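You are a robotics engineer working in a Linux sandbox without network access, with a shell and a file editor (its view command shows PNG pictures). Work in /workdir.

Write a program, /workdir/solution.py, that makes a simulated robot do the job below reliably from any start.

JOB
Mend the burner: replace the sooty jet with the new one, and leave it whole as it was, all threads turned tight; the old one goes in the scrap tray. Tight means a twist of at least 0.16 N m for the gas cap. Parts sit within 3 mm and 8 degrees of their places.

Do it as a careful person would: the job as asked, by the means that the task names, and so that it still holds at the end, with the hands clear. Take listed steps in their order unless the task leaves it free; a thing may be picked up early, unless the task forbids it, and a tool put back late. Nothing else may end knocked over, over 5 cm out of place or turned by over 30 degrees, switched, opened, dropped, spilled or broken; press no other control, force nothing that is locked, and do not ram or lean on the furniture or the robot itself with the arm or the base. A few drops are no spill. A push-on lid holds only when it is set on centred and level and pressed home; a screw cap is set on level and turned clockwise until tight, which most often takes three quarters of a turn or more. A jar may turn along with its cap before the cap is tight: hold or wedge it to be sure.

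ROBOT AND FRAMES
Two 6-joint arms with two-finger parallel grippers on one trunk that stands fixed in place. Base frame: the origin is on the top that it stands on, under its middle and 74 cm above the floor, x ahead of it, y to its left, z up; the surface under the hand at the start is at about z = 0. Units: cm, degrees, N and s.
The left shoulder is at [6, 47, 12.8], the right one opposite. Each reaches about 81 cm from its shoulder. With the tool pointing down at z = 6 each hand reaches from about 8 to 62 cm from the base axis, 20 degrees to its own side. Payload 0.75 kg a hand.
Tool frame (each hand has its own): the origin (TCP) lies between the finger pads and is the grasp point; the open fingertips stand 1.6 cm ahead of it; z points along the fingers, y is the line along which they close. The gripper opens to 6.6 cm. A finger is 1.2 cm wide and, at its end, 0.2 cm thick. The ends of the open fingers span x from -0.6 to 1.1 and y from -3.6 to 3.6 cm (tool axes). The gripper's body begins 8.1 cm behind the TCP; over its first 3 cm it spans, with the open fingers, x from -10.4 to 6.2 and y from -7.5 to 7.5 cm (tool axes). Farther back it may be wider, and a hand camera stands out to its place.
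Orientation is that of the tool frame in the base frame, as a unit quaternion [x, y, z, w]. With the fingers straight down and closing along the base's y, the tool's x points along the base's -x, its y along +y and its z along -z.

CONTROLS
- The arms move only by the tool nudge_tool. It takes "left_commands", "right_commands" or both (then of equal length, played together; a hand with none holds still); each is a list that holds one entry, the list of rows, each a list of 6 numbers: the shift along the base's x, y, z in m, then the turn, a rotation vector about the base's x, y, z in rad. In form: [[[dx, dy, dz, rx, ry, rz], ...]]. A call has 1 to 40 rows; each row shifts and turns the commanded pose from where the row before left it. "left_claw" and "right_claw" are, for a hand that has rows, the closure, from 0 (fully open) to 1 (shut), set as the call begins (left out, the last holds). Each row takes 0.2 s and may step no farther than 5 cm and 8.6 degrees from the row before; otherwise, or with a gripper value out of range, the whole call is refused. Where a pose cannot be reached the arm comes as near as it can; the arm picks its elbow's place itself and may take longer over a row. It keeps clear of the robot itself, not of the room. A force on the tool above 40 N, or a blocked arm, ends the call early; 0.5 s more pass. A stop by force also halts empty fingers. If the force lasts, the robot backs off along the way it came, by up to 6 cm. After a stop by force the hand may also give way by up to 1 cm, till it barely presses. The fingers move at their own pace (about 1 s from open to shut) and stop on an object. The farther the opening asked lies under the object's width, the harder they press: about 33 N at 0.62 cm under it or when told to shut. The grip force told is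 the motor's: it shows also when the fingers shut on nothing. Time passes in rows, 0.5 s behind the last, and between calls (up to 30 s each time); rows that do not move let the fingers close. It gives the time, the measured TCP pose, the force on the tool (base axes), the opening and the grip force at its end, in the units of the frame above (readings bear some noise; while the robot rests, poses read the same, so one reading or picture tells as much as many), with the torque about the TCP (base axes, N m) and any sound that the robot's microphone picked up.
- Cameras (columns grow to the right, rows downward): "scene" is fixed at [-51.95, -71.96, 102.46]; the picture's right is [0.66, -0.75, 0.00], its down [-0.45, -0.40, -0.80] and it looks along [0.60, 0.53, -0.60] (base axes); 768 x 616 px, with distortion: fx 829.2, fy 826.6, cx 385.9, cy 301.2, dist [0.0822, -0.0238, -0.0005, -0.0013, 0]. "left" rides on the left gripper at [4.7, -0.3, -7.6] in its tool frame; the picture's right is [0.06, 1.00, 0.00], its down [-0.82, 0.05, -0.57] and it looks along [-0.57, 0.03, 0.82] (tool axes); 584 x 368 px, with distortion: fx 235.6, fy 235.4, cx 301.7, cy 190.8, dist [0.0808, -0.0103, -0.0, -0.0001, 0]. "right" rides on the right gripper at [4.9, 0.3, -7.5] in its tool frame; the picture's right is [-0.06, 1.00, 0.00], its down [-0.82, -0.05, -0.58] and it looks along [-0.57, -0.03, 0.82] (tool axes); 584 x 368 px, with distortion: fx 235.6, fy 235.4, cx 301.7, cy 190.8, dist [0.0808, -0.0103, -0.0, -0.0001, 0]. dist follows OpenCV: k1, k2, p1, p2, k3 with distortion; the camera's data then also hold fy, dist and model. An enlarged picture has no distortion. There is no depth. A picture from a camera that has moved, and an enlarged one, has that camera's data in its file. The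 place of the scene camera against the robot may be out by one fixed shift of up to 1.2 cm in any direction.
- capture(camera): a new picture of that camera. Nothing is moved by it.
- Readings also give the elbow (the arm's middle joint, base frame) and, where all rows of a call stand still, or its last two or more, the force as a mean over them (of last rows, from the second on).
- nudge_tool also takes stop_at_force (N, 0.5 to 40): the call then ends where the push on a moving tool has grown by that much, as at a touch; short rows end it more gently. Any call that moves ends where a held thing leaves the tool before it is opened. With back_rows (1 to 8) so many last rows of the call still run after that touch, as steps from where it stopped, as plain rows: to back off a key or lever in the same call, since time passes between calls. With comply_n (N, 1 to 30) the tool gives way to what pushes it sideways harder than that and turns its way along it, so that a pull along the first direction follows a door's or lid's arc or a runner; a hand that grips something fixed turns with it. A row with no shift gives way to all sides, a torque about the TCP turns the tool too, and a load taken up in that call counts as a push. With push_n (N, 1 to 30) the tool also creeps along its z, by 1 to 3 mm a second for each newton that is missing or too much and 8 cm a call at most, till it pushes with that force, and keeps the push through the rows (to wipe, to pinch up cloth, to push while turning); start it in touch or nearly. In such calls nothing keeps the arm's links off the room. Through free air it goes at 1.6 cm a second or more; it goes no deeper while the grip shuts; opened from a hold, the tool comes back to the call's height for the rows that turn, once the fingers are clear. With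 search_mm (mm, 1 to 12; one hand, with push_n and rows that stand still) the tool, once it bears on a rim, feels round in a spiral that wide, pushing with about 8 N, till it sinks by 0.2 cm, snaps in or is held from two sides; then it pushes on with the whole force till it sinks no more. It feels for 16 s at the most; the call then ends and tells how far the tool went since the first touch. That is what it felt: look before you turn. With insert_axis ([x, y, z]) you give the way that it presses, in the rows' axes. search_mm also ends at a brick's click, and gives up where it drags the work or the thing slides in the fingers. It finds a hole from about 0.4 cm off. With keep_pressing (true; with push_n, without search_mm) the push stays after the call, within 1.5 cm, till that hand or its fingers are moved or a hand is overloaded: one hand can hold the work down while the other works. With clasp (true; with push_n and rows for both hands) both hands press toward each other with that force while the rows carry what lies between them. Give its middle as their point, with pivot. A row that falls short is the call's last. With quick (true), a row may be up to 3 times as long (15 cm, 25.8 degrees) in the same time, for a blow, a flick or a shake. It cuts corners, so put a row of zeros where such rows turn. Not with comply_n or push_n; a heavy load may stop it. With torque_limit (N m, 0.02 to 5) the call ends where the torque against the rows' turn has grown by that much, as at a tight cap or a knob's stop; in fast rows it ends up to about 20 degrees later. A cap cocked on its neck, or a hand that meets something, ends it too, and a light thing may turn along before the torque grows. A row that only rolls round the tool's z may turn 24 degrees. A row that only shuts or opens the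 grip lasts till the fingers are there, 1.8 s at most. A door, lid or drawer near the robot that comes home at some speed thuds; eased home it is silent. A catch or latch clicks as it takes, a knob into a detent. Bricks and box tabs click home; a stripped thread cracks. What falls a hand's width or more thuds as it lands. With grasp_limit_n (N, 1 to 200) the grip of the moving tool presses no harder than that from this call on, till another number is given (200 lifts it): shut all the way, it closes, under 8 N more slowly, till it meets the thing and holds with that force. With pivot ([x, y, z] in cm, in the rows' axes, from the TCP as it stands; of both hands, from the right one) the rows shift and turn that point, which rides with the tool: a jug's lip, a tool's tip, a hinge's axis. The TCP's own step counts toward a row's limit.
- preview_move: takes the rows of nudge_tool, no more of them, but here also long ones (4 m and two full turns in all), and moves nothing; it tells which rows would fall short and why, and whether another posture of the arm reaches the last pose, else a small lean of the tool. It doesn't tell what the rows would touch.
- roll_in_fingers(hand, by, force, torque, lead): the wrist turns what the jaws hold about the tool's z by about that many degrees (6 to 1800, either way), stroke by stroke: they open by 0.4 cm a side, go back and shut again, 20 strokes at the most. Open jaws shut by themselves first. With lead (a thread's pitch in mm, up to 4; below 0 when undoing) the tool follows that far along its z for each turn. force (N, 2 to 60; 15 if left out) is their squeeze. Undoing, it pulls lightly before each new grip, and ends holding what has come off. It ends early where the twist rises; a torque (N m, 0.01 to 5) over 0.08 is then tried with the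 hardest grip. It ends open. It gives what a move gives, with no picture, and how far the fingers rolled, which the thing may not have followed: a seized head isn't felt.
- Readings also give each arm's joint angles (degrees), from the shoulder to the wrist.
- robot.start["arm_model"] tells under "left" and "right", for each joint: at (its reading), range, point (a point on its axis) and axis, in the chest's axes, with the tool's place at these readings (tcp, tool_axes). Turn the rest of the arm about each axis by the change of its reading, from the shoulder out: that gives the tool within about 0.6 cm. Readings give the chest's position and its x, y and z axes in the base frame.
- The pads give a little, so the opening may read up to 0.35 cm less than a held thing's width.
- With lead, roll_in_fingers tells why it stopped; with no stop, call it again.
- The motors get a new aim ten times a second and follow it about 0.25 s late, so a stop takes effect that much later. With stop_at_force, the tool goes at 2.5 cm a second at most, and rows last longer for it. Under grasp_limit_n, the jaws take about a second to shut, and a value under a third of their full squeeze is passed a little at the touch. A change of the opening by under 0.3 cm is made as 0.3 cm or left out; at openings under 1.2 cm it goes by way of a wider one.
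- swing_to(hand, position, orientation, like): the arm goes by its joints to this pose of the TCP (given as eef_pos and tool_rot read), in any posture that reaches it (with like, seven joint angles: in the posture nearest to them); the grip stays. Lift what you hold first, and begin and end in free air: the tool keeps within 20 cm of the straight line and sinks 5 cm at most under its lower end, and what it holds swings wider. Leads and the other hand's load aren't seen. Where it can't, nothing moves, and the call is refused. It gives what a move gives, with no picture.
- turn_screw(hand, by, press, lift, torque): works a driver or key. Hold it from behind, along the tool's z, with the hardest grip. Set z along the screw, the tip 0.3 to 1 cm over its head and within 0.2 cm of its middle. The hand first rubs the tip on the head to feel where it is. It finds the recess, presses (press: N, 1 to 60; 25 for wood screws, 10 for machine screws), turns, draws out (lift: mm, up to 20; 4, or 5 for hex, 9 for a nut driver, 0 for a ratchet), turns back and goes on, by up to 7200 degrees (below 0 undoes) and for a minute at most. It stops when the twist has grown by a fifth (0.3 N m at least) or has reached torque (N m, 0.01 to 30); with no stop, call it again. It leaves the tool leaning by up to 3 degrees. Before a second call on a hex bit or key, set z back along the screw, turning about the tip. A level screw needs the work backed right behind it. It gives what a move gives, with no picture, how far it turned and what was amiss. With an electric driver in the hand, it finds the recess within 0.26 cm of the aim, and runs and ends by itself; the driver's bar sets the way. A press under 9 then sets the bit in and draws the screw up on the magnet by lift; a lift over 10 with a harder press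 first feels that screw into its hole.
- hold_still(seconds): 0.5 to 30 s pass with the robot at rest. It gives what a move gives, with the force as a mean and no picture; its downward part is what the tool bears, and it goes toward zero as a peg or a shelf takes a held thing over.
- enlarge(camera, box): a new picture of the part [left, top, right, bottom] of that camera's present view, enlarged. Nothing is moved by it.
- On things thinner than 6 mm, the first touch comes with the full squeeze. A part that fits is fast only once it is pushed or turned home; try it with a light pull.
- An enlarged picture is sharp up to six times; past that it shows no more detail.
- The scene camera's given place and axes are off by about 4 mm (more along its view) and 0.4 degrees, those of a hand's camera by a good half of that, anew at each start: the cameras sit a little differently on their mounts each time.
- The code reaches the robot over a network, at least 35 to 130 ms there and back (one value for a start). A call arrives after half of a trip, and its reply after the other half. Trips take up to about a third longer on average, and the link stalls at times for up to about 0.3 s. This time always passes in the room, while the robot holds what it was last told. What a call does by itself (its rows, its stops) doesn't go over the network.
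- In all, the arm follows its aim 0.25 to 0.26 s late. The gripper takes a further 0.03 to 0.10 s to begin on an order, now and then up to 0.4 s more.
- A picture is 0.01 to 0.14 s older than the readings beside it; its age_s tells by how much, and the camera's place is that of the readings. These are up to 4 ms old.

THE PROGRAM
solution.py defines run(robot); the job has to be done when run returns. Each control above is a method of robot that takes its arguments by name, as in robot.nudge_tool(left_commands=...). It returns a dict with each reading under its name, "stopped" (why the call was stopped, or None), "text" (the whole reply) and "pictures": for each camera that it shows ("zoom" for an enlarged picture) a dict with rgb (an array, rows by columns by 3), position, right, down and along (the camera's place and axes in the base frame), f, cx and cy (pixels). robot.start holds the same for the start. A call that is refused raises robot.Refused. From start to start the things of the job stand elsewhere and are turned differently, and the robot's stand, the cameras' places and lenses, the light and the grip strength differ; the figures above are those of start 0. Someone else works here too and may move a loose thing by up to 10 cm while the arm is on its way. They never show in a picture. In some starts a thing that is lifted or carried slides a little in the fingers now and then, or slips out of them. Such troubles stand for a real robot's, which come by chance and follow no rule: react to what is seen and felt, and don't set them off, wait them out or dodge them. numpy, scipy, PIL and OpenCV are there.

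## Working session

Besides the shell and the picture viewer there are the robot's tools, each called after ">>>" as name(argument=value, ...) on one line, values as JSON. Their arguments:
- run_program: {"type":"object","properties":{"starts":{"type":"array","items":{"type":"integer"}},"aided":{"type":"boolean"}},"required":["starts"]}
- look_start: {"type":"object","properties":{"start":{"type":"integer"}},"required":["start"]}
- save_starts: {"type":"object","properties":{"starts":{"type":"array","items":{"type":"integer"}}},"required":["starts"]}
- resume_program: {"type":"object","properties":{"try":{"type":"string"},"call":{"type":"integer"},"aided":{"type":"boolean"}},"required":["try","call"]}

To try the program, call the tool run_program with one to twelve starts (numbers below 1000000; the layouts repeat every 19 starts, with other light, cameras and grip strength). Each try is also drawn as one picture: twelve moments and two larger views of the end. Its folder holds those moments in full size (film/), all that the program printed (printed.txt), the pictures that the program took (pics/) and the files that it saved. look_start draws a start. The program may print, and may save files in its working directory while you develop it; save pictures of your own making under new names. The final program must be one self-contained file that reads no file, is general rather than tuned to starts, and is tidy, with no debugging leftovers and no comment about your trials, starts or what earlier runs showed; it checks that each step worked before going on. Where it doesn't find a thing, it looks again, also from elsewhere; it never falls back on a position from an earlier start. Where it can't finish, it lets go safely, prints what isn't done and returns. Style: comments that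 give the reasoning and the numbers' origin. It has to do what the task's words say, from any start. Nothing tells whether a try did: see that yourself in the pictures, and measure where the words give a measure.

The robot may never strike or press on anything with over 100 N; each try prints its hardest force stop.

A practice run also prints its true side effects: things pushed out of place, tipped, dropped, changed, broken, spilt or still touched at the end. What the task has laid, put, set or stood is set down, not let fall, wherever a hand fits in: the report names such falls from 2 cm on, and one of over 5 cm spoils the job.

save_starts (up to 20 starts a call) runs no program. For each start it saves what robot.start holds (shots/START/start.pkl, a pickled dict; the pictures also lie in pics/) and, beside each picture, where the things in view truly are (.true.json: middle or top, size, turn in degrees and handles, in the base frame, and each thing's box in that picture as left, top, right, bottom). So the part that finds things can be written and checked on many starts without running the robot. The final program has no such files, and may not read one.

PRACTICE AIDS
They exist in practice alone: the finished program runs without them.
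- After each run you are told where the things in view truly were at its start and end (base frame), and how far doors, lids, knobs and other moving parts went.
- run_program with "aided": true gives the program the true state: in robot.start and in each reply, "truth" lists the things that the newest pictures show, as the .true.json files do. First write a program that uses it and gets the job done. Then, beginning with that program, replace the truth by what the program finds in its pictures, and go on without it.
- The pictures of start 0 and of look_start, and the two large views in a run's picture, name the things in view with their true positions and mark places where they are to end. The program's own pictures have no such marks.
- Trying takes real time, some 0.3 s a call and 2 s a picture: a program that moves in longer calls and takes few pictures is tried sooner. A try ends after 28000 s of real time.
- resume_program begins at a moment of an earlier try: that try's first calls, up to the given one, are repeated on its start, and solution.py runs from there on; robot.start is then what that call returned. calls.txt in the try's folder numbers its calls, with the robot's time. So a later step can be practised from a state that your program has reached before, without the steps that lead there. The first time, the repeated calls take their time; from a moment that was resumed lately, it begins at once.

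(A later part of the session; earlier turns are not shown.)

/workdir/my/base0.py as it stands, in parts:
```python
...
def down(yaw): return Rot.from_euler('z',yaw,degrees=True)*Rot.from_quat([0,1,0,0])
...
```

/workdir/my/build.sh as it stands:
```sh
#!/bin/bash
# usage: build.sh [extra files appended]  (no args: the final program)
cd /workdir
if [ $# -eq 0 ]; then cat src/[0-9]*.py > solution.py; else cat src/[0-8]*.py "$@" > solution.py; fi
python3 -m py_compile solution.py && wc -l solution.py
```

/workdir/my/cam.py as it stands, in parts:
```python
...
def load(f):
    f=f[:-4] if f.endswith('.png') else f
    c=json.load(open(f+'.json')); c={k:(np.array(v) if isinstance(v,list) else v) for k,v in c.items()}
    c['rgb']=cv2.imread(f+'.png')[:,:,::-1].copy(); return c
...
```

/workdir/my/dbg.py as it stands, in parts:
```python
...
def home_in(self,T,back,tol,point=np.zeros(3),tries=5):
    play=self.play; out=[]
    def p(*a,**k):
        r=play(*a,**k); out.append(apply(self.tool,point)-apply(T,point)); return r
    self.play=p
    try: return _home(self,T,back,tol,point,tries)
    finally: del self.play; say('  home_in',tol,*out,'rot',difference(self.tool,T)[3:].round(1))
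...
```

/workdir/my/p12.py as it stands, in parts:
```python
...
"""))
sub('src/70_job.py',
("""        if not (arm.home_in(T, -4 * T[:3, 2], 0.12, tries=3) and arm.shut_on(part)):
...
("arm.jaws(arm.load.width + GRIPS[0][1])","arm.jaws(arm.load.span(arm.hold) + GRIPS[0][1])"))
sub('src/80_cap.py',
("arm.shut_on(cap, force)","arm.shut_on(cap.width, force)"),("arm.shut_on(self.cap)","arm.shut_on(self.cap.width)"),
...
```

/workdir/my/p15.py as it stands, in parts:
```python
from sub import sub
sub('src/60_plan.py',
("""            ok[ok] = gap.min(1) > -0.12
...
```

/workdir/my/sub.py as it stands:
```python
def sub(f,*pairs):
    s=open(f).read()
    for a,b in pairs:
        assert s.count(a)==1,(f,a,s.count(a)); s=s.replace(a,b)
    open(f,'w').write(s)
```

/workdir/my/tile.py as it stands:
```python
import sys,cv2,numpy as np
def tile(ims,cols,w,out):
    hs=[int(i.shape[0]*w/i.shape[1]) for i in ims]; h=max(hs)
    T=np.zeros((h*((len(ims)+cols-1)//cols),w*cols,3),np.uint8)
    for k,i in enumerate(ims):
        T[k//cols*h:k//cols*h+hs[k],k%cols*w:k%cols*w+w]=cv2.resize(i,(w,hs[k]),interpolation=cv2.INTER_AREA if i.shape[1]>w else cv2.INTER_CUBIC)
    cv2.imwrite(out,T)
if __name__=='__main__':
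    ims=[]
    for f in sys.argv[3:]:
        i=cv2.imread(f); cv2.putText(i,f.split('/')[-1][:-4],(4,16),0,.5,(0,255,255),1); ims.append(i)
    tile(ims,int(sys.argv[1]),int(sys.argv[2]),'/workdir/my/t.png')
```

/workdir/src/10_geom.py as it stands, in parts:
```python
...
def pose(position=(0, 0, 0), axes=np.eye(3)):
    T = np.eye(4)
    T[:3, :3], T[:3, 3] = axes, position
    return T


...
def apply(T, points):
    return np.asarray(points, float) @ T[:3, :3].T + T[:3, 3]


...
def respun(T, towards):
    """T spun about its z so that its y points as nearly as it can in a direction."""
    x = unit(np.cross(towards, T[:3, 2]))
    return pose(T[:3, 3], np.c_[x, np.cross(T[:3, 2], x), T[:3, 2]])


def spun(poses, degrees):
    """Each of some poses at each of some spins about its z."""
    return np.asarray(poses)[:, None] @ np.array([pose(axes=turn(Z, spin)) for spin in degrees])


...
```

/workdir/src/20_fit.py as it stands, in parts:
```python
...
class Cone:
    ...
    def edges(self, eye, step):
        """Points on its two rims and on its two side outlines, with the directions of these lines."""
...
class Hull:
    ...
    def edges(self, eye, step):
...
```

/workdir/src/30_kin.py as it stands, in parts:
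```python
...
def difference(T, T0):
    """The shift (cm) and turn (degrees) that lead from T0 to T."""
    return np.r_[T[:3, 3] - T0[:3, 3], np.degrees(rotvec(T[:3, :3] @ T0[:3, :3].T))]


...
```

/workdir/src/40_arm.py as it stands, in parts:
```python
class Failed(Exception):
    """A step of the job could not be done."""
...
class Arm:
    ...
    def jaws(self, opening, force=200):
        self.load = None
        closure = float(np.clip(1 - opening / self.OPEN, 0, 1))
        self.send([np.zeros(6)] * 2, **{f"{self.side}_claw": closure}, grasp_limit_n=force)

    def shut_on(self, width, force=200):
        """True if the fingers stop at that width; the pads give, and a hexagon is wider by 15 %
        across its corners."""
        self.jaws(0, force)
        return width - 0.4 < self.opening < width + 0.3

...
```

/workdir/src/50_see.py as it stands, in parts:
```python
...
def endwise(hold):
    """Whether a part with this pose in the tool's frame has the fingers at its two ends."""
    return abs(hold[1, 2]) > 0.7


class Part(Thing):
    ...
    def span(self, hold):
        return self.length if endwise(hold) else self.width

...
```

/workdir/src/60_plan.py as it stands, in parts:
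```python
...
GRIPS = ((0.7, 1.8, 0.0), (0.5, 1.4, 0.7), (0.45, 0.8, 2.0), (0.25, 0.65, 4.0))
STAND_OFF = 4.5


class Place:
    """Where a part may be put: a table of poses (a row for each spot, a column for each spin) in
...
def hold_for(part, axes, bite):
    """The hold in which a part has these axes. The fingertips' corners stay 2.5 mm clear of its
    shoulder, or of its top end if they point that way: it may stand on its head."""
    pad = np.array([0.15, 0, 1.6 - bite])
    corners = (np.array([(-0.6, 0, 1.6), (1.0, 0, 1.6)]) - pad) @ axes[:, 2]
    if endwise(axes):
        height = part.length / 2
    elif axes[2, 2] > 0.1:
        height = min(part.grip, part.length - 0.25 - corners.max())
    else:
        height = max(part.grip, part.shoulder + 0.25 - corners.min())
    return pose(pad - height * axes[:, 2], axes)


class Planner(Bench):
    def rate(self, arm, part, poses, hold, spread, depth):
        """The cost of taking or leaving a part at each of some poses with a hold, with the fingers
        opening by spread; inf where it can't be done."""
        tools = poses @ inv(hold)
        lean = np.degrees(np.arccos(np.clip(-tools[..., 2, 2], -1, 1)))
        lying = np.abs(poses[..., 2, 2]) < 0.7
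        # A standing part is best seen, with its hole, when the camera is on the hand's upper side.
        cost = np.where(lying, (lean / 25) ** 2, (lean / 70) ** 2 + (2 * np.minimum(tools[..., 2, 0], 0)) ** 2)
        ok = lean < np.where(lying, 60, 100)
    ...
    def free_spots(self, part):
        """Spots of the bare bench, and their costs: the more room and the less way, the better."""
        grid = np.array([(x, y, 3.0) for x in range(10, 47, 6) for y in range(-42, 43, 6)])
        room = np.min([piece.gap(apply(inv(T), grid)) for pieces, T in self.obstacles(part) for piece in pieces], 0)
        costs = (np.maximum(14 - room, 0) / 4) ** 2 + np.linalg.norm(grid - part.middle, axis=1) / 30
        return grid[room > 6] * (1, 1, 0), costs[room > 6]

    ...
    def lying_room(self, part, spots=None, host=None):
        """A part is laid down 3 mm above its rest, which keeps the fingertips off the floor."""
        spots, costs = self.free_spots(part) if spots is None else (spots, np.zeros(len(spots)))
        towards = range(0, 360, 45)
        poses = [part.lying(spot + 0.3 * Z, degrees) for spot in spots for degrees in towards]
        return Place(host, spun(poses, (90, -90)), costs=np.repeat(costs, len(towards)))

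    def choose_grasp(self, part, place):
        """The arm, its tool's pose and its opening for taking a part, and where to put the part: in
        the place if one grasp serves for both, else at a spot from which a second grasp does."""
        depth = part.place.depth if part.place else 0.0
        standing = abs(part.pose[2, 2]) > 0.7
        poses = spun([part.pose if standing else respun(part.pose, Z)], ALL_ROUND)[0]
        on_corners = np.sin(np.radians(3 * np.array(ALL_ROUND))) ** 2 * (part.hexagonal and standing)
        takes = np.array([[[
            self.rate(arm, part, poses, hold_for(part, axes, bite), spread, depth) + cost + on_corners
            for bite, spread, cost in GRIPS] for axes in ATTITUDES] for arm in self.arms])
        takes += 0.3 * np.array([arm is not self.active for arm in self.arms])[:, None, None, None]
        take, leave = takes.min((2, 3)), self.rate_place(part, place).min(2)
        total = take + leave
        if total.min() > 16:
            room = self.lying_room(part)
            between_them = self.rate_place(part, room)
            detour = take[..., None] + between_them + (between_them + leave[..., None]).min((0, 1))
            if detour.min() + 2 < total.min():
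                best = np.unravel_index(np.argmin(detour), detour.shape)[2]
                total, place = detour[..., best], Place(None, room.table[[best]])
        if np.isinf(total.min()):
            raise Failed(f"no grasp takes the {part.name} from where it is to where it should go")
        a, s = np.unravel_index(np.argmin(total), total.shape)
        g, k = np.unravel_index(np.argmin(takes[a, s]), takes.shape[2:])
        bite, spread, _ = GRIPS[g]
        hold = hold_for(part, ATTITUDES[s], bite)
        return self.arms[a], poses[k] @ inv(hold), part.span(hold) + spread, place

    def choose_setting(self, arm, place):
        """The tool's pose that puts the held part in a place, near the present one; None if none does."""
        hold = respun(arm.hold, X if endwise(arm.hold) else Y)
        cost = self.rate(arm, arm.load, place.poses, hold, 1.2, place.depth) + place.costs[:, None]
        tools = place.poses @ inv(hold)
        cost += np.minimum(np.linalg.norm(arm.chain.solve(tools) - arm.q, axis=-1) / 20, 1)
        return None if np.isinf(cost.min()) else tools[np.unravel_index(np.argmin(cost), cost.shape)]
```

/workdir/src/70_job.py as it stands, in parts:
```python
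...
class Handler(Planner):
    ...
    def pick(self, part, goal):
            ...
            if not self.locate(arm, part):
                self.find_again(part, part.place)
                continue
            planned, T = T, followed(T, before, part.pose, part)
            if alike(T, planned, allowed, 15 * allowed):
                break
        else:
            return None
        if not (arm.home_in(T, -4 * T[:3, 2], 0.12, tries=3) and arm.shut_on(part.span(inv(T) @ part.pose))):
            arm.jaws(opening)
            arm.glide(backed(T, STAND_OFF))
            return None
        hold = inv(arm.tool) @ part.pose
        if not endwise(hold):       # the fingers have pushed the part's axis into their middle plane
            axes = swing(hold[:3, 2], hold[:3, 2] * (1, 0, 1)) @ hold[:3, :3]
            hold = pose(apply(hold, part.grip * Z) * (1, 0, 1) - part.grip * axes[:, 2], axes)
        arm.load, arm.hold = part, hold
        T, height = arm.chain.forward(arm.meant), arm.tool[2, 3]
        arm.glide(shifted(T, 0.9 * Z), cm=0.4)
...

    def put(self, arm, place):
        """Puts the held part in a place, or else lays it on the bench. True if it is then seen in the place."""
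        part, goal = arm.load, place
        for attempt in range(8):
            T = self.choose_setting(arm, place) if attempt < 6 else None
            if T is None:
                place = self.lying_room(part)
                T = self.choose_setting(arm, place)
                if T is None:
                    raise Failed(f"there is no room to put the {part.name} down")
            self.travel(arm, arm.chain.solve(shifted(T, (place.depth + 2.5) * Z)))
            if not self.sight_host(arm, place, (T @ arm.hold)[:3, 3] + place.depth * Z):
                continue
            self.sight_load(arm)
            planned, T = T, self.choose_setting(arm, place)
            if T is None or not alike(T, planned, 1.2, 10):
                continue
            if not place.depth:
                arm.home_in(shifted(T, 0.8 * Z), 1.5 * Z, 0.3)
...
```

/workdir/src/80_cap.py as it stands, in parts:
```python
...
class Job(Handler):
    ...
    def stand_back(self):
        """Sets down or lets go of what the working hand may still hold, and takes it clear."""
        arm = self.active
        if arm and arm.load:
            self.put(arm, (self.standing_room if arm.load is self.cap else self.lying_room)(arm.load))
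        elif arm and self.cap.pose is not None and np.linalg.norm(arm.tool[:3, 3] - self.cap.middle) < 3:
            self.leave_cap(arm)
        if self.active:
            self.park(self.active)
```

```bash
cd /workdir; cat > my/p16.py <<'EOF'
from sub import sub
sub('src/60_plan.py',
("""The fingertips' corners stay 2.5 mm clear of its
    shoulder, or of its top end if they point that way: it may stand on its head.\"\"\"""",
"""The fingertips' corners stay clear of its shoulder,
    or of its top end if they point that way: it may stand on its head.\"\"\""""),
("part.length - 0.25 - corners.max()","part.length - CLEAR - corners.max()"),
("part.shoulder + 0.25 - corners.min()","part.shoulder + CLEAR - corners.min()"),
("""STAND_OFF = 4.5
""","""STAND_OFF = 4.5     # from this far back the hand has its last look at a part
CLEAR = 0.35        # the hand may miss by 1.5 mm, and creep on by 2 mm as the fingers shut
"""),
("""    def choose_grasp(self, part, place):
""","""    def any_room(self, arm):
        \"\"\"Where a part that is badly held can be let go: just over the bench, from a hand that points down.\"\"\"
        rims = np.vstack([piece.edges(100 * X, 0.3)[0] for piece in arm.load.pieces])
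        height = max(1.6, *apply(arm.hold, rims)[:, 2]) + 0.2
        spots, costs = self.free_spots(arm.load)
        tools = spun([pose(spot + height * Z, DOWN) for spot in spots], range(0, 360, 60))
        return Place(None, tools @ squared(arm.hold), costs=costs)

    def choose_grasp(self, part, place):
"""),
("""        hold = respun(arm.hold, X if endwise(arm.hold) else Y)
""","""        hold = squared(arm.hold)
"""),
("""class Planner(Bench):
""","""def squared(hold):
    \"\"\"A hold without the spin that the part happens to have in it.\"\"\"
    return respun(hold, X if endwise(hold) else Y)


class Planner(Bench):
"""))
sub('src/70_job.py',
("""        if not (arm.home_in(T, -4 * T[:3, 2], 0.12, tries=3) and arm.shut_on(part.span(inv(T) @ part.pose))):
            arm.jaws(opening)
""","""        gripped = arm.home_in(T, -4 * T[:3, 2], 0.12, tries=3) and arm.shut_on(part.span(inv(T) @ part.pose))
        # Fingertips that have got past the shoulder would take what the part stands in as well.
        if not gripped or difference(T, arm.tool)[:3] @ part.pose[:3, 2] > CLEAR - 0.05:
            arm.jaws(opening)
"""),
("""            T = self.choose_setting(arm, place) if attempt < 6 else None
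            if T is None:
                place = self.lying_room(part)
                T = self.choose_setting(arm, place)
                if T is None:
                    raise Failed(f"there is no room to put the {part.name} down")
""","""            for place in (goal, self.lying_room(part), self.any_room(arm))[attempt > 5:]:
                T = self.choose_setting(arm, place)
                if T is not None:
                    break
            else:
                raise Failed(f"there is no room to put the {part.name} down")
"""),
("""    def put(self, arm, place):
        \"\"\"Puts the held part in a place, or else lays it on the bench. True if it is then seen in the place.\"\"\"
        part, goal = arm.load, place
""","""    def put(self, arm, goal):
        \"\"\"Puts the held part in a place, or else lays it on the bench. True if it is then seen in the place.\"\"\"
        part = arm.load
"""))
sub('src/80_cap.py',
("self.put(arm, (self.standing_room if arm.load is self.cap else self.lying_room)(arm.load))","self.put(arm, self.any_room(arm))"))
EOF
PYTHONPATH=my python3 my/p16.py; my/build.sh; python3 my/tile.py 3 640 runs/027_start40/fit035a* runs/027_start40/fit036a* runs/027_start38/fit058a* runs/027_start38/fit077a* runs/027_start39/fit064a* runs/027_start39/fit070a* runs/027_start41/fit028a* runs/027_start41/fit050a* runs/027_start38/fit074a*
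```

```text
1682 solution.py
```

View /workdir/my/t.png

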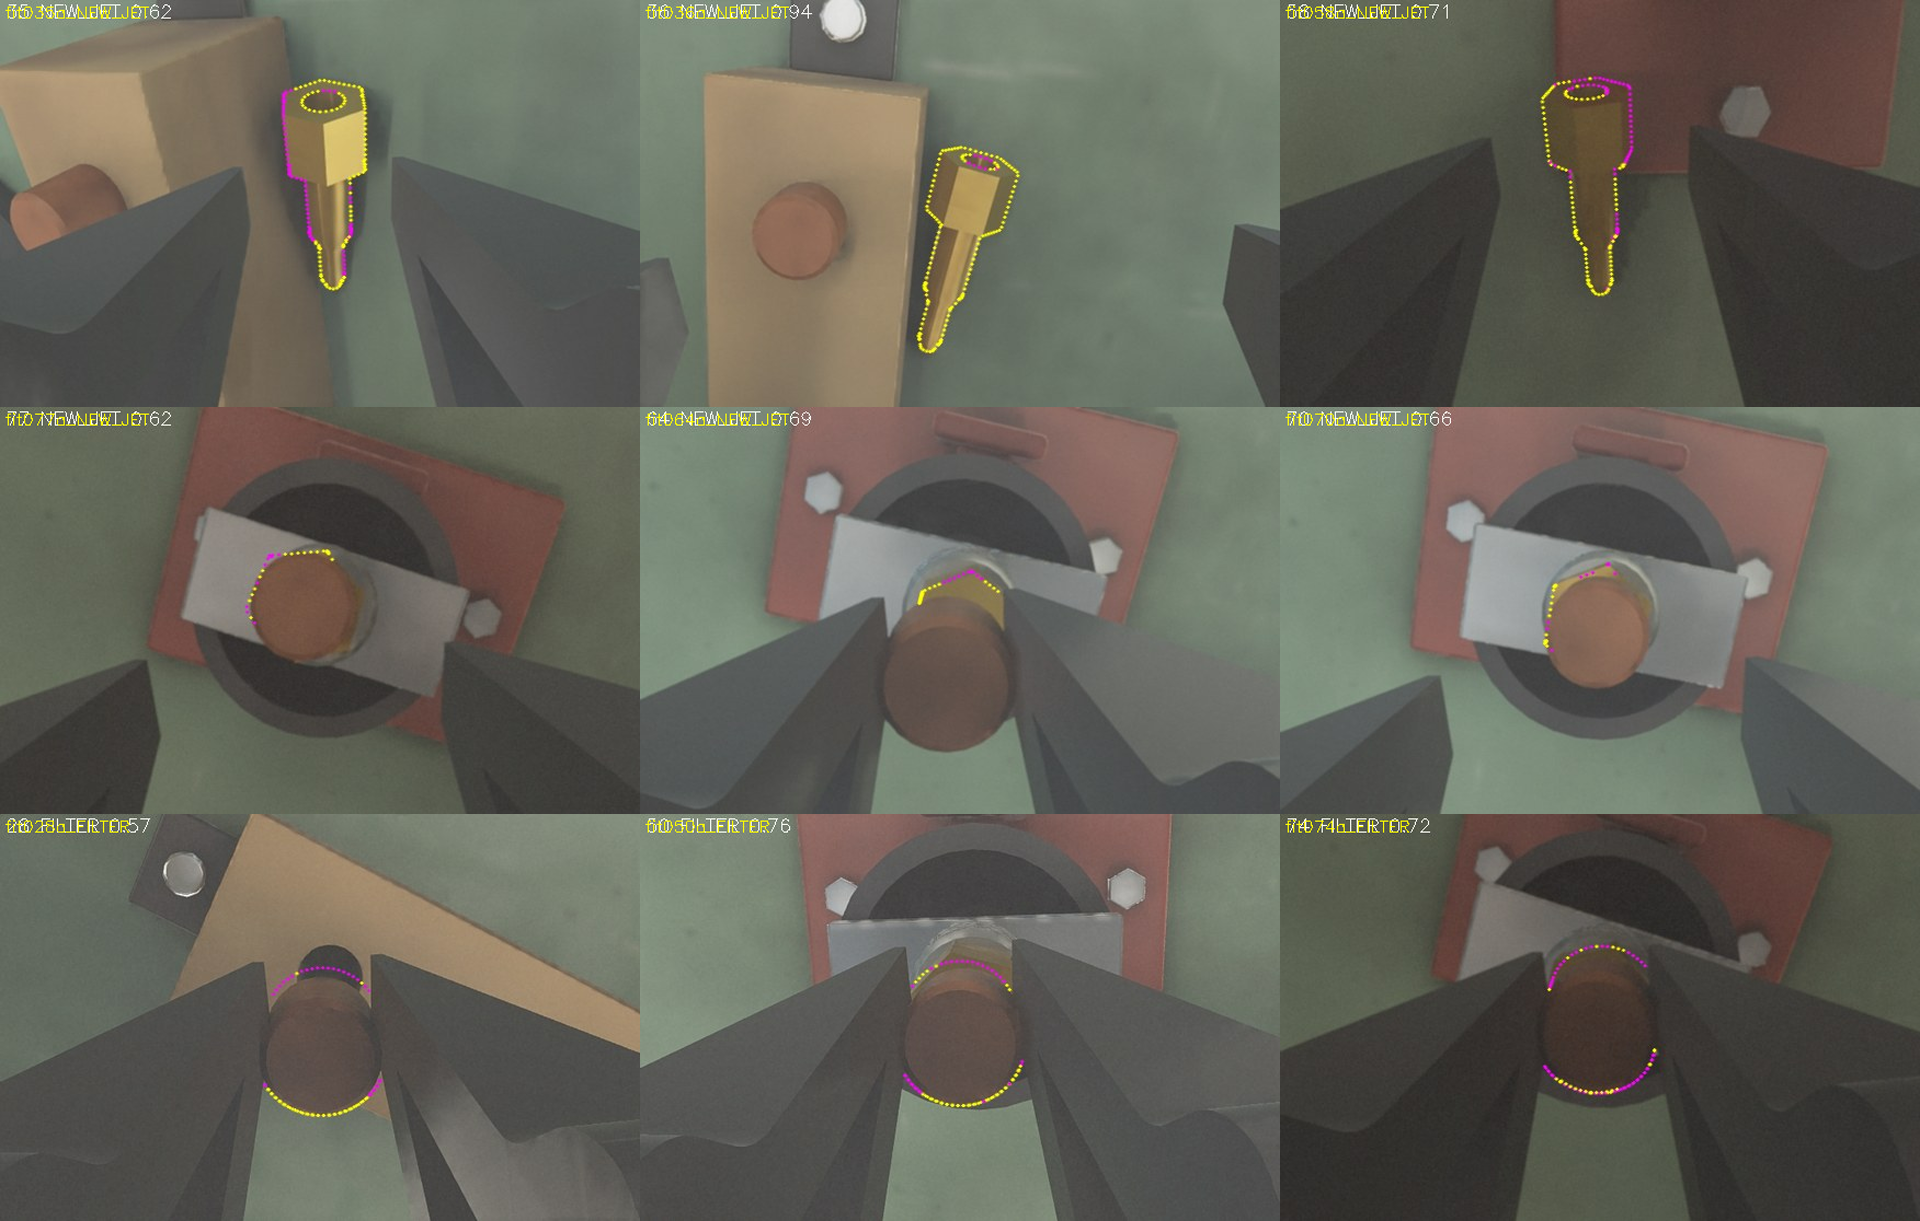

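```bash
cd /workdir && ls && wc -l src/*.py && cat src/10_geom.py src/20_fit.py src/25_things.py
```

```text
__pycache__
my
pics
runs
shots
solution.py
src
start0
   89 src/10_geom.py
  341 src/20_fit.py
   64 src/25_things.py
  175 src/30_kin.py
  216 src/40_arm.py
  297 src/50_see.py
  147 src/60_plan.py
  198 src/70_job.py
  132 src/80_cap.py
   23 src/90_run.py
 1682 total
import cv2
import numpy as np
from scipy.optimize import least_squares
from scipy.spatial import ConvexHull
from scipy.spatial.transform import Rotation

# ------------------------------------------------------------------------------------------------
# Poses are 4 x 4 matrices, lengths are in cm and angles in degrees unless said otherwise.
# ------------------------------------------------------------------------------------------------
X, Y, Z = np.eye(3)


def unit(v):
    v = np.asarray(v, float)
    return v / np.maximum(np.linalg.norm(v, axis=-1, keepdims=True), 1e-12)


def turn(axis, degrees):
    return Rotation.from_rotvec(unit(axis) * np.radians(degrees)).as_matrix()


def pose(position=(0, 0, 0), axes=np.eye(3)):
    T = np.eye(4)
    T[:3, :3], T[:3, 3] = axes, position
    return T


def inv(T):
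    return pose(-T[:3, :3].T @ T[:3, 3], T[:3, :3].T)


def apply(T, points):
    return np.asarray(points, float) @ T[:3, :3].T + T[:3, 3]


def shifted(T, by):
    """One pose or an array of them, shifted."""
    T = T.copy()
    T[..., :3, 3] += by
    return T


def backed(T, cm):
    """One pose or an array of them, drawn back along its z."""
    return shifted(T, -cm * T[..., :3, 2])


def rotvec(R):
    """The turn of a rotation matrix (or of a pose), in radians."""
    return Rotation.from_matrix(R[:3, :3]).as_rotvec()


def turned(T, by, about):
    """T turned by a rotation vector (radians) about a point."""
    R = Rotation.from_rotvec(by).as_matrix()
    return pose(about - R @ about, R) @ T


def angle(a, b):
    return float(np.degrees(np.arccos(np.clip(unit(a) @ unit(b), -1, 1))))


def swing(a, b):
    """The smallest rotation that takes direction a to direction b."""
    axis = np.cross(a, b)
    if np.linalg.norm(axis) < 1e-9:
        axis = np.cross(a, X if abs(unit(a)[0]) < 0.9 else Y)
    return turn(axis, angle(a, b))


def respun(T, towards):
    """T spun about its z so that its y points as nearly as it can in a direction."""
    x = unit(np.cross(towards, T[:3, 2]))
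    return pose(T[:3, 3], np.c_[x, np.cross(T[:3, 2], x), T[:3, 2]])


def spun(poses, degrees):
    """Each of some poses at each of some spins about its z."""
    return np.asarray(poses)[:, None] @ np.array([pose(axes=turn(Z, spin)) for spin in degrees])


def heading(v):
    return float(np.degrees(np.arctan2(v[1], v[0])))


def wrap(degrees):
    return (degrees + 180) % 360 - 180


# ------------------------------------------------------------------------------------------------
# Seeing. A thing is a list of convex pieces. Its pose is found by laying the
# outlines of these pieces on the colour edges of one or more pictures.
# ------------------------------------------------------------------------------------------------

# Typical colours (RGB). Only the steps from one to another are used, which hold under any
# colour cast and brightness.
COLOURS = {
    "table": (108, 133, 108), "red": (122, 73, 68), "steel": (128, 130, 132), "iron": (60, 61, 60),
    "hole": (28, 28, 28), "brass": (126, 105, 54), "copper": (142, 94, 66), "soot": (49, 48, 45),
    "finger": (50, 51, 51), "wood": (150, 122, 86), "paper": (182, 186, 178),
}
MATERIALS = list(COLOURS)
FINGER = MATERIALS.index("finger")
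# Brightness, red against green, yellow against blue. Brightness counts less: it varies with shading.
OPPONENT = np.array([[0.13, 0.13, 0.13], [1.0, -1.0, 0.0], [0.4, 0.4, -0.8]], np.float32)
TINTS = np.array(list(COLOURS.values()), float) @ OPPONENT.T
SHADE = 0.6     # of its light is left to a surface that is turned away or lies under the hand


class Cone:
    """A cut cone or cylinder along z. With outline=False it only hides what lies behind it."""

    def __init__(self, material, z0, z1, r0, r1=None, at=(0.0, 0.0), outline=True):
        self.material, self.outline = MATERIALS.index(material), outline
        self.z0, self.z1, self.r0, self.r1 = z0, z1, r0, r0 if r1 is None else r1
        self.at = np.array([*at, 0.0])
        self.slope = (self.r1 - self.r0) / (z1 - z0)
        self.middle = self.at + Z * (z0 + z1) / 2

    def raised(self, by):
        return Cone(MATERIALS[self.material], self.z0 + by, self.z1 + by, self.r0, self.r1)

    def hit(self, eye, rays):
        """How far along each ray it is met; inf for a miss."""
        o = eye - self.at
        dz = np.where(np.abs(rays[:, 2]) < 1e-9, 1e-9, rays[:, 2])
        ends = np.array([(self.z0 - o[2]) / dz, (self.z1 - o[2]) / dz])
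        near, far = np.maximum(ends.min(0), 0), ends.max(0)
        r, dr = self.r0 + self.slope * (o[2] - self.z0), self.slope * dz
        a = rays[:, 0] ** 2 + rays[:, 1] ** 2 - dr ** 2 + 1e-12
        b = rays[:, :2] @ o[:2] - r * dr
        c = o[:2] @ o[:2] - r * r
        real = b * b - a * c > 0
        root = np.sqrt(np.where(real, b * b - a * c, 0))
        t = np.where((near <= far) & ((a * near + 2 * b) * near + c <= 0), near, np.inf)
        for side in ((-b - root) / a, (-b + root) / a):
            t = np.where(real & (side >= near) & (side <= far), np.minimum(t, side), t)
        return t

    def gap(self, points):
        """How far points are from it, taking it at its widest; below 0 inside."""
        out = np.hypot(points[..., 0] - self.at[0], points[..., 1] - self.at[1]) - max(self.r0, self.r1)
        up = np.maximum(self.z0 - points[..., 2], points[..., 2] - self.z1)
        return np.hypot(np.maximum(out, 0), np.maximum(up, 0)) + np.minimum(np.maximum(out, up), 0)

    def edges(self, eye, step):
        """Points on its two rims and on its two side outlines, with the directions of these lines."""
        points, along = [], []
        for z, r in [(self.z0, self.r0), (self.z1, self.r1)][int(self.z1 - self.z0 < 0.02):]:
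            w = np.linspace(0, 2 * np.pi, max(12, int(2 * np.pi * r / step)), endpoint=False)
            points.append(np.c_[r * np.cos(w), r * np.sin(w), np.full(len(w), z)])
            along.append(np.c_[-np.sin(w), np.cos(w), 0 * w])
        o = eye - self.at
        cosine = (self.r0 + self.slope * (o[2] - self.z0)) / max(np.hypot(o[0], o[1]), 1e-9)
        n = int((self.z1 - self.z0) / step + 0.5)
        if abs(cosine) < 1 and n:
            z = self.z0 + (np.arange(n) + 0.5) / n * (self.z1 - self.z0)
            r = self.r0 + self.slope * (z - self.z0)
            for w in np.arctan2(o[1], o[0]) + np.array([1, -1]) * np.arccos(cosine):
                points.append(np.c_[r * np.cos(w), r * np.sin(w), z])
                along.append(np.tile([self.slope * np.cos(w), self.slope * np.sin(w), 1], (n, 1)))
        return np.vstack(points) + self.at, unit(np.vstack(along))


class Hull:
    """The convex hull of some corners; lines are the pairs of corners whose edges are looked for."""

    def __init__(self, material, corners, lines=()):
        self.material, self.outline = MATERIALS.index(material), len(lines) > 0
        self.corners, self.lines = np.array(corners, float), lines
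        self.middle = self.corners.mean(0)
        self.planes = np.unique(ConvexHull(self.corners).equations.round(9), axis=0)

    def hit(self, eye, rays):
        rate = rays @ self.planes[:, :3].T
        rate = np.where(np.abs(rate) < 1e-9, 1e-9, rate)
        t = -(self.planes[:, :3] @ eye + self.planes[:, 3]) / rate
        near = np.maximum(np.where(rate < 0, t, -np.inf).max(1), 0)
        return np.where(near <= np.where(rate > 0, t, np.inf).min(1), near, np.inf)

    def gap(self, points):
        """How far points are from it at least; below 0 inside."""
        return (points @ self.planes[:, :3].T + self.planes[:, 3]).max(-1)

    def edges(self, eye, step):
        points, along = [], []
        for i, j in self.lines:
            d = self.corners[j] - self.corners[i]
            n = max(1, int(np.linalg.norm(d) / step + 0.5))
            points.append(self.corners[i] + ((np.arange(n) + 0.5) / n)[:, None] * d)
            along.append(np.tile(unit(d), (n, 1)))
        return np.vstack(points), np.vstack(along)


def prism(material, polygon, z0, z1, outline=True):
    n = len(polygon)
    lines = [pair for i in range(n) for pair in ((i, (i + 1) % n), (n + i, n + (i + 1) % n), (i, n + i))]
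    return Hull(material, [(x, y, z) for z in (z0, z1) for x, y in polygon], lines if outline else ())


def box(material, x0, x1, y0, y1, z0, z1, outline=True):
    return prism(material, [(x0, y0), (x1, y0), (x1, y1), (x0, y1)], z0, z1, outline)


def hexagon(material, flats, z0, z1, at=(0.0, 0.0)):
    """A hexagonal prism, so wide across its flats, with corners along x."""
    w = np.radians(np.arange(0, 360, 60))
    return prism(material, np.c_[np.cos(w), np.sin(w)] * flats / 3 ** 0.5 + at, z0, z1)


def hole(z, r, at=(0.0, 0.0), material="hole"):
    return Cone(material, z - 0.01, z + 0.005, r, at=at)


class Picture:
    """A picture with its lens and its camera's pose (x right, y down, z along the view)."""

    def __init__(self, data):
        self.rgb = np.asarray(data["rgb"])
        self.size = np.array(self.rgb.shape[1::-1])
        self.f = np.array([data["f"], data.get("fy", data["f"])], float)
        self.centre = np.array([data["cx"], data["cy"]], float)
        self.k1, self.k2 = np.asarray(data.get("dist", (0, 0)), float)[:2]
        axes = Rotation.from_matrix(np.array([data["right"], data["down"], data["along"]], float).T)
        self.camera = pose(data["position"], axes.as_matrix())
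        self.smooth = cv2.GaussianBlur(self.rgb.astype(np.float32), (0, 0), 0.8)
        self.tint = self.smooth @ OPPONENT.T

    @property
    def eye(self):
        return self.camera[:3, 3]

    def depth(self, points):
        return (points - self.eye) @ self.camera[:3, 2]

    def bulge(self, flat):
        r2 = np.minimum((flat ** 2).sum(-1, keepdims=True), 4)
        return 1 + self.k1 * r2 + self.k2 * r2 ** 2

    def project(self, points):
        local = (points - self.eye) @ self.camera[:3, :3]
        flat = local[..., :2] / np.maximum(local[..., 2:], 1e-3)
        return flat * self.bulge(flat) * self.f + self.centre

    def rays(self, pixels):
        """The ways from the eye through pixels, each as long as one unit of depth."""
        flat = seen = (np.asarray(pixels, float) - self.centre) / self.f
        for _ in range(6):
            flat = seen / self.bulge(flat)
        return np.concatenate([flat, np.ones_like(flat[..., :1])], -1) @ self.camera[:3, :3].T

    def shows(self, points, margin=4):
        pixels = self.project(points)
        return (self.depth(points) > 1) & ((pixels >= margin) & (pixels < self.size - margin)).all(-1)

    def tint_at(self, pixels):
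        return cv2.remap(self.tint, pixels.astype(np.float32), None, cv2.INTER_LINEAR,
                         borderMode=cv2.BORDER_REPLICATE)


def hues(rgb):
    """Red and blue against green, and brightness, as logarithms: the light only adds to these."""
    r, g, b = np.moveaxis(np.log(np.asarray(rgb, np.float32) + 8), -1, 0)
    return np.stack([r - g, b - g, g], -1)


def likeness(picture, *materials):
    """For each material, a map of how surely a pixel shows it. The green of the bench sets the
    white balance."""
    seen = hues(picture.smooth)
    green = (seen[..., 0] < -0.04) & (seen[..., 1] < -0.08)
    if green.any():
        seen += hues(COLOURS["table"]) - np.median(seen[green], axis=0)
    odds = {name: np.exp(-0.5 * (((seen - hues(rgb)) / np.float32([0.12, 0.1, 0.3])) ** 2).sum(-1))
            for name, rgb in COLOURS.items() if name not in ("iron", "hole", "finger", "steel")}
    return [odds[name] / (sum(odds.values()) + 0.02) for name in materials]


def sample(picture, image, points):
    """The values of an image at the pixels of a table of points; 0 where these are out of view."""
    pixels = picture.project(points).astype(np.float32)
    return cv2.remap(image, pixels, None, cv2.INTER_LINEAR) * picture.shows(points)


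def cast(scene, eye, rays):
    """Depth and material of what each ray from the eye meets first among (pieces, pose) pairs."""
    depth, material = np.full(len(rays), np.inf), np.zeros(len(rays), int)
    for pieces, T in scene:
        origin, local = apply(inv(T), eye), rays @ T[:3, :3]
        for piece in pieces:
            t = piece.hit(origin, local)
            material[t < depth] = piece.material
            depth = np.minimum(depth, t)
    return depth, material


class Outline:
    """The points of a thing's edges that should show in a picture, each with its step in colour
    for the thing in the light and in shade."""

    def __init__(self, picture, pieces, T, others=(), spacing=5.0):
        self.picture = picture
        eye = apply(inv(T), picture.eye)
        points, along = map(np.vstack, zip(*(
            piece.edges(eye, spacing * np.linalg.norm(piece.middle - eye) / picture.f[0])
            for piece in pieces if piece.outline)))
        keep = picture.shows(apply(T, points))
        self.points, self.along = points[keep], along[keep]
        pixels, normals = self.place(T)
        rays = picture.rays(np.vstack([pixels - 1.5 * normals, pixels + 1.5 * normals]))
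        depth, material = (a.reshape(2, -1) for a in cast([(pieces, T), *others], picture.eye, rays))
        # An edge shows if neither side is covered by something nearer and one side is its own surface.
        own = picture.depth(apply(T, self.points))
        tints = TINTS[material]
        dimmed = tints * np.where(depth == depth.min(0), SHADE, 1)[..., None]
        steps = np.stack([tints[1] - tints[0], dimmed[1] - dimmed[0]], 1)
        keep = (np.abs(depth.min(0) - own) < 0.25 + 12 * own / picture.f[0]) & (np.linalg.norm(steps[:, 0], axis=1) > 11)
        if pieces[0].material != FINGER:    # next to a finger a part lies in deep shade
            keep &= (material != FINGER).all(0)
        self.points, self.along, self.steps = self.points[keep], self.along[keep], unit(steps[keep])

    def rise(self, changes):
        """How much of each point's changes in tint goes the expected way."""
        return (changes @ self.steps.swapaxes(1, 2)).max(-1)

    def place(self, T):
        """The pixels of the points, and the outline's normals there."""
        pixels = self.picture.project(apply(T, self.points))
        d = unit(self.picture.project(apply(T, self.points + 0.01 * self.along)) - pixels)
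        return pixels, np.c_[-d[:, 1], d[:, 0]]

    def strength(self, pixels, normals, offsets):
        """For each point and offset along its normal: the expected colour step, as a share of the
        brightness there."""
        sideways = np.c_[normals[:, 1], -normals[:, 0]][:, None]
        line = pixels[:, None] + normals[:, None] * np.r_[offsets[0] - 1, offsets, offsets[-1] + 1][:, None]
        tint = sum(self.picture.tint_at(line + k * sideways) for k in (-1.5, 0, 1.5)) / 3
        return self.rise(tint[:, 2:] - tint[:, :-2]) / (tint[..., 0].mean(1, keepdims=True) + 8)

    def match(self, T, reach):
        """The nearest good edge within reach (pixels) of each point: its pixel, normal and worth."""
        pixels, normals = self.place(T)
        offsets = np.arange(-reach - 1, reach + 2.0)
        s = self.strength(pixels, normals, offsets)
        peaks = np.where((s[:, 1:-1] >= s[:, :-2]) & (s[:, 1:-1] > s[:, 2:]), s[:, 1:-1], 0)
        best = 1 + np.argmax(peaks * np.exp(-0.5 * (offsets[1:-1] / reach) ** 2), 1)
        before, top, after = (s[np.arange(len(s)), best + k] for k in (-1, 0, 1))
        fine = np.clip(0.5 * (before - after) / np.minimum(before - 2 * top + after, -1e-6), -0.5, 0.5)
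        worth = np.clip((peaks[np.arange(len(s)), best - 1] - 0.04) / 0.14, 0, 1)
        return pixels + (offsets[best] + fine)[:, None] * normals, normals, worth


class Fit:
    """A fitted pose, and the share of the expected outline that was found where that pose puts it.
    Of two poses that both fit, the one that explains more edges has more weight."""

    def __init__(self, T, support=0.0, points=0):
        self.pose, self.support, self.weight = T, support, points * (support - 0.5)


def fit(pictures, pieces, T, pivot, prior, others=(), reaches=(12, 8, 6, 4, 3, 3)):
    """Refines the pose T of a thing. prior(T) gives what else is known of the pose, as misfits in
    standard deviations; pivot is the thing's point to turn about."""
    for reach in reaches:
        outlines = [o for o in (Outline(p, pieces, T, others) for p in pictures) if len(o.points) > 15]
        if not outlines:
            return Fit(T)
        matches = [o.match(T, reach) for o in outlines]
        worth = np.concatenate([m[2] for m in matches])

        def misfit(T):
            return np.concatenate([((o.picture.project(apply(T, o.points)) - pixels) * normals).sum(1)
                                   for o, (pixels, normals, _) in zip(outlines, matches)])

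        def moved(x):
            return shifted(turned(T, x[3:], apply(T, pivot)), x[:3])

        for scale in np.array([1.0, 0.7, 0.5, 0.35]) * reach:
            r, p = misfit(T), prior(T)
            probes = [moved(1e-4 * e) for e in np.eye(6)]
            J = np.array([misfit(q) - r for q in probes]).T / 1e-4
            Jp = np.array([prior(q) - p for q in probes]).T / 1e-4
            # Neighbouring points err together, so each counts as if it were good to 2 pixels.
            w = worth / (1 + (r / scale) ** 2) ** 2 / 4
            T = moved(-np.linalg.solve(J.T * w @ J + Jp.T @ Jp + 1e-6 * np.eye(6), J.T @ (w * r) + Jp.T @ p))
    return Fit(T, np.mean(np.minimum(2 * worth, 1) * (np.abs(misfit(T)) < 1.5)), len(worth))


def near(T0, pivot, cm, degrees):
    """A prior that keeps a thing near T0; cm and degrees may be given for each of its own axes."""
    back = inv(T0)

    def prior(T):
        return np.r_[(apply(back @ T, pivot) - pivot) / cm, np.degrees(rotvec(back @ T)) / degrees]
    return prior


def slide(picture, pieces, T, pivot, cm, others=(), level=False):
    """Slides a thing's whole outline over the picture, by up to cm, and gives the two poses at which
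    it lies best on the picture's edges, with their scores. With level the thing keeps its height."""
    outline = Outline(picture, pieces, T, others, spacing=8.0)
    if len(outline.points) < 10:
        return []
    pixels, normals = outline.place(T)
    middle = apply(T, pivot)
    stride = max(1, round(cm * picture.f[0] / picture.depth(middle) / 14))
    steps = np.arange(-14, 15) * stride
    at = pixels[:, None] + np.stack(np.meshgrid(steps, steps), -1).reshape(1, -1, 2)
    ahead, behind = (picture.tint_at(at + k * (1 + stride) * normals[:, None]) for k in (1, -1))
    rise = outline.rise(ahead - behind) / ((ahead + behind)[..., 0] / 2 + 8)
    score = np.clip(rise, -0.2, 0.6).mean(0).reshape(len(steps), -1).astype(np.float32)
    rows, columns = np.nonzero(score >= cv2.dilate(score, np.ones((5, 5))))
    found = []
    for k in np.argsort(-score[rows, columns])[:2]:
        ray = picture.rays(picture.project(middle) + steps[[columns[k], rows[k]]])
        depth = (middle[2] - picture.eye[2]) / min(ray[2], -0.1) if level else picture.depth(middle)
        found.append((score[rows[k], columns[k]], shifted(T, picture.eye + depth * ray - middle)))
    return found


def best_fit(pictures, pieces, pivot, guesses, others, reach, level=False, tries=2):
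    """The best fit from some guesses (pose, its spread in cm, its spread in degrees), each of which may
    be off by reach (cm)."""
    starts = [(score, T, near(T0, pivot, *spread)) for T0, *spread in guesses
              for score, T in slide(pictures[0], pieces, T0, pivot, reach, others, level)]
    starts.sort(key=lambda start: -start[0])
    fits = [fit(pictures, pieces, T, pivot, prior, others) for _, T, prior in starts[:tries]]
    return max(fits, key=lambda found: found.weight, default=Fit(guesses[0][0]))


# ------------------------------------------------------------------------------------------------
# The things, with sizes measured from enlarged pictures. The burner's frame has its origin on the
# bench under the tube, z up, and the red bracket towards +x. Each loose part has its origin in the
# middle of its lower end and z along its axis.
# ------------------------------------------------------------------------------------------------
FOOT_TOP, NECK_TOP = 0.5, 13.88
BURNER = [
    box("red", -3.48, 4.99, -6.0, 6.0, 0.06, FOOT_TOP),
    hexagon("steel", 1.11, 0.5, 0.92, (0.81, 4.63)), hexagon("steel", 1.11, 0.5, 0.92, (0.81, -4.63)),
    Cone("iron", 0.52, 3.74, 1.47, 1.34), Cone("iron", 3.74, 8.25, 1.09), Cone("red", 5.5, 7.22, 1.6),
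    box("red", 3.0, 3.57, -1.34, 1.34, 0.5, 7.31), box("red", 1.0, 3.0, -0.6, 0.6, 5.5, 7.2, outline=False),
    Cone("iron", 8.25, 9.2, 1.45), Cone("iron", 9.2, 10.87, 1.45, 2.76), Cone("iron", 10.87, 11.77, 2.76),
    hole(11.77, 2.3), box("steel", -1.1, 1.1, -2.7, 2.7, 11.77, 12.21),
    Cone("steel", 12.21, 13.72, 1.08), Cone("steel", 13.72, NECK_TOP, 1.08, 0.98), hole(NECK_TOP, 0.615),
]

# The height of the cap's lower rim when it is screwed home and when it rests on the thread's start.
CAP_SEATED, CAP_LOOSE, PITCH = 12.74, 13.32, 0.15
CAP = [Cone("brass", 0, 1.61, 1.45), Cone("brass", 1.61, 4.33, 1.62), Cone("brass", 4.33, 4.44, 1.5),
       Cone("brass", 4.44, 4.58, 1.5, 1.31), Cone("steel", 4.58, 5.47, 0.6), Cone("steel", 5.47, 6.07, 0.6, 0.45)]

JET_HEAD, JET_LENGTH = 3.61, 5.02       # where the hexagon begins and ends, from the nose


def jet_shape(material):
    return [Cone(material, 0, 0.28, 0.18, 0.295), Cone(material, 0.28, 1.29, 0.295),
            Cone(material, 1.29, 1.7, 0.295, 0.495), Cone(material, 1.7, JET_HEAD, 0.495),
            hexagon(material, 1.6, JET_HEAD, JET_LENGTH), hole(JET_LENGTH, 0.43)]


NEW_JET, OLD_JET = jet_shape("brass"), jet_shape("soot")

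SPIGOT, FILTER_LENGTH = 0.7, 2.23
FILTER = [Cone("steel", 0, 0.08, 0.32, 0.4), Cone("steel", 0.08, SPIGOT, 0.4), Cone("copper", SPIGOT, 2.09, 0.785),
          Cone("copper", 2.09, FILTER_LENGTH, 0.785, 0.68)]

# The wooden rack that is bolted to the bench; its origin lies under its middle hole.
RACK_TOP = 4.38
RACK = [box("wood", -2, 2, -7.52, 7.52, 0, RACK_TOP), box("iron", -1.16, 1.16, -9.73, 9.73, 0, 0.25),
        hole(RACK_TOP, 0.605, (0, 5.02)), hole(RACK_TOP, 0.49), hole(RACK_TOP, 0.605, (0, -5.02))]

# The tray's corners and edges are rounded; it has a label on the wall towards -x.
TRAY_FLOOR = 0.4
RIM = np.array([(x * a, y * b) for x, y in ((1, 1), (-1, 1), (-1, -1), (1, -1))
                for a, b in ((4.93, 5.85), (4.35, 6.43))[::x * y]])
TRAY = [prism("red", 0.94 * RIM, 0, TRAY_FLOOR), box("paper", -4.98, -4.8, -3.45, 3.45, 0.6, 2.25)] + [
    prism("red", (a, b, 0.94 * b, 0.94 * a), TRAY_FLOOR, 2.8) for a, b in zip(RIM, np.roll(RIM, 1, 0))]

# The leaflet stands like a tent, with its print towards -x.
TENT_FOOT, TENT_TOP = 10.5, 29.0
LEAFLET = [Hull("paper", [(x, y, z) for y in (-21, 21) for x, z in ((-TENT_FOOT, 0), (0, TENT_TOP), (TENT_FOOT, 0))])]


def fingers(opening):
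    """The two fingers in the tool's frame. Only the edges of their tips are looked for."""
    def section(z, x0, x1, y0, y1):
        return [(x1, y0, z), (x0, y0, z), (x0, y1, z), (x1, y1, z)]

    tip, root = section(1.6, -0.07, 0.93, -0.01, 0.15), section(-1, -1.01, 1.43, 0.25, 1.35)
    back = section(-5, -2.46, 2.5, 0.66, 3.3)
    return [Hull("finger", (np.array(corners) + Y * opening / 2) * (1, side, 1), lines) for side in (1, -1)
            for corners, lines in ((tip + root, [(0, 1), (1, 5), (0, 3), (3, 7)]), (root + back, ()))]
```

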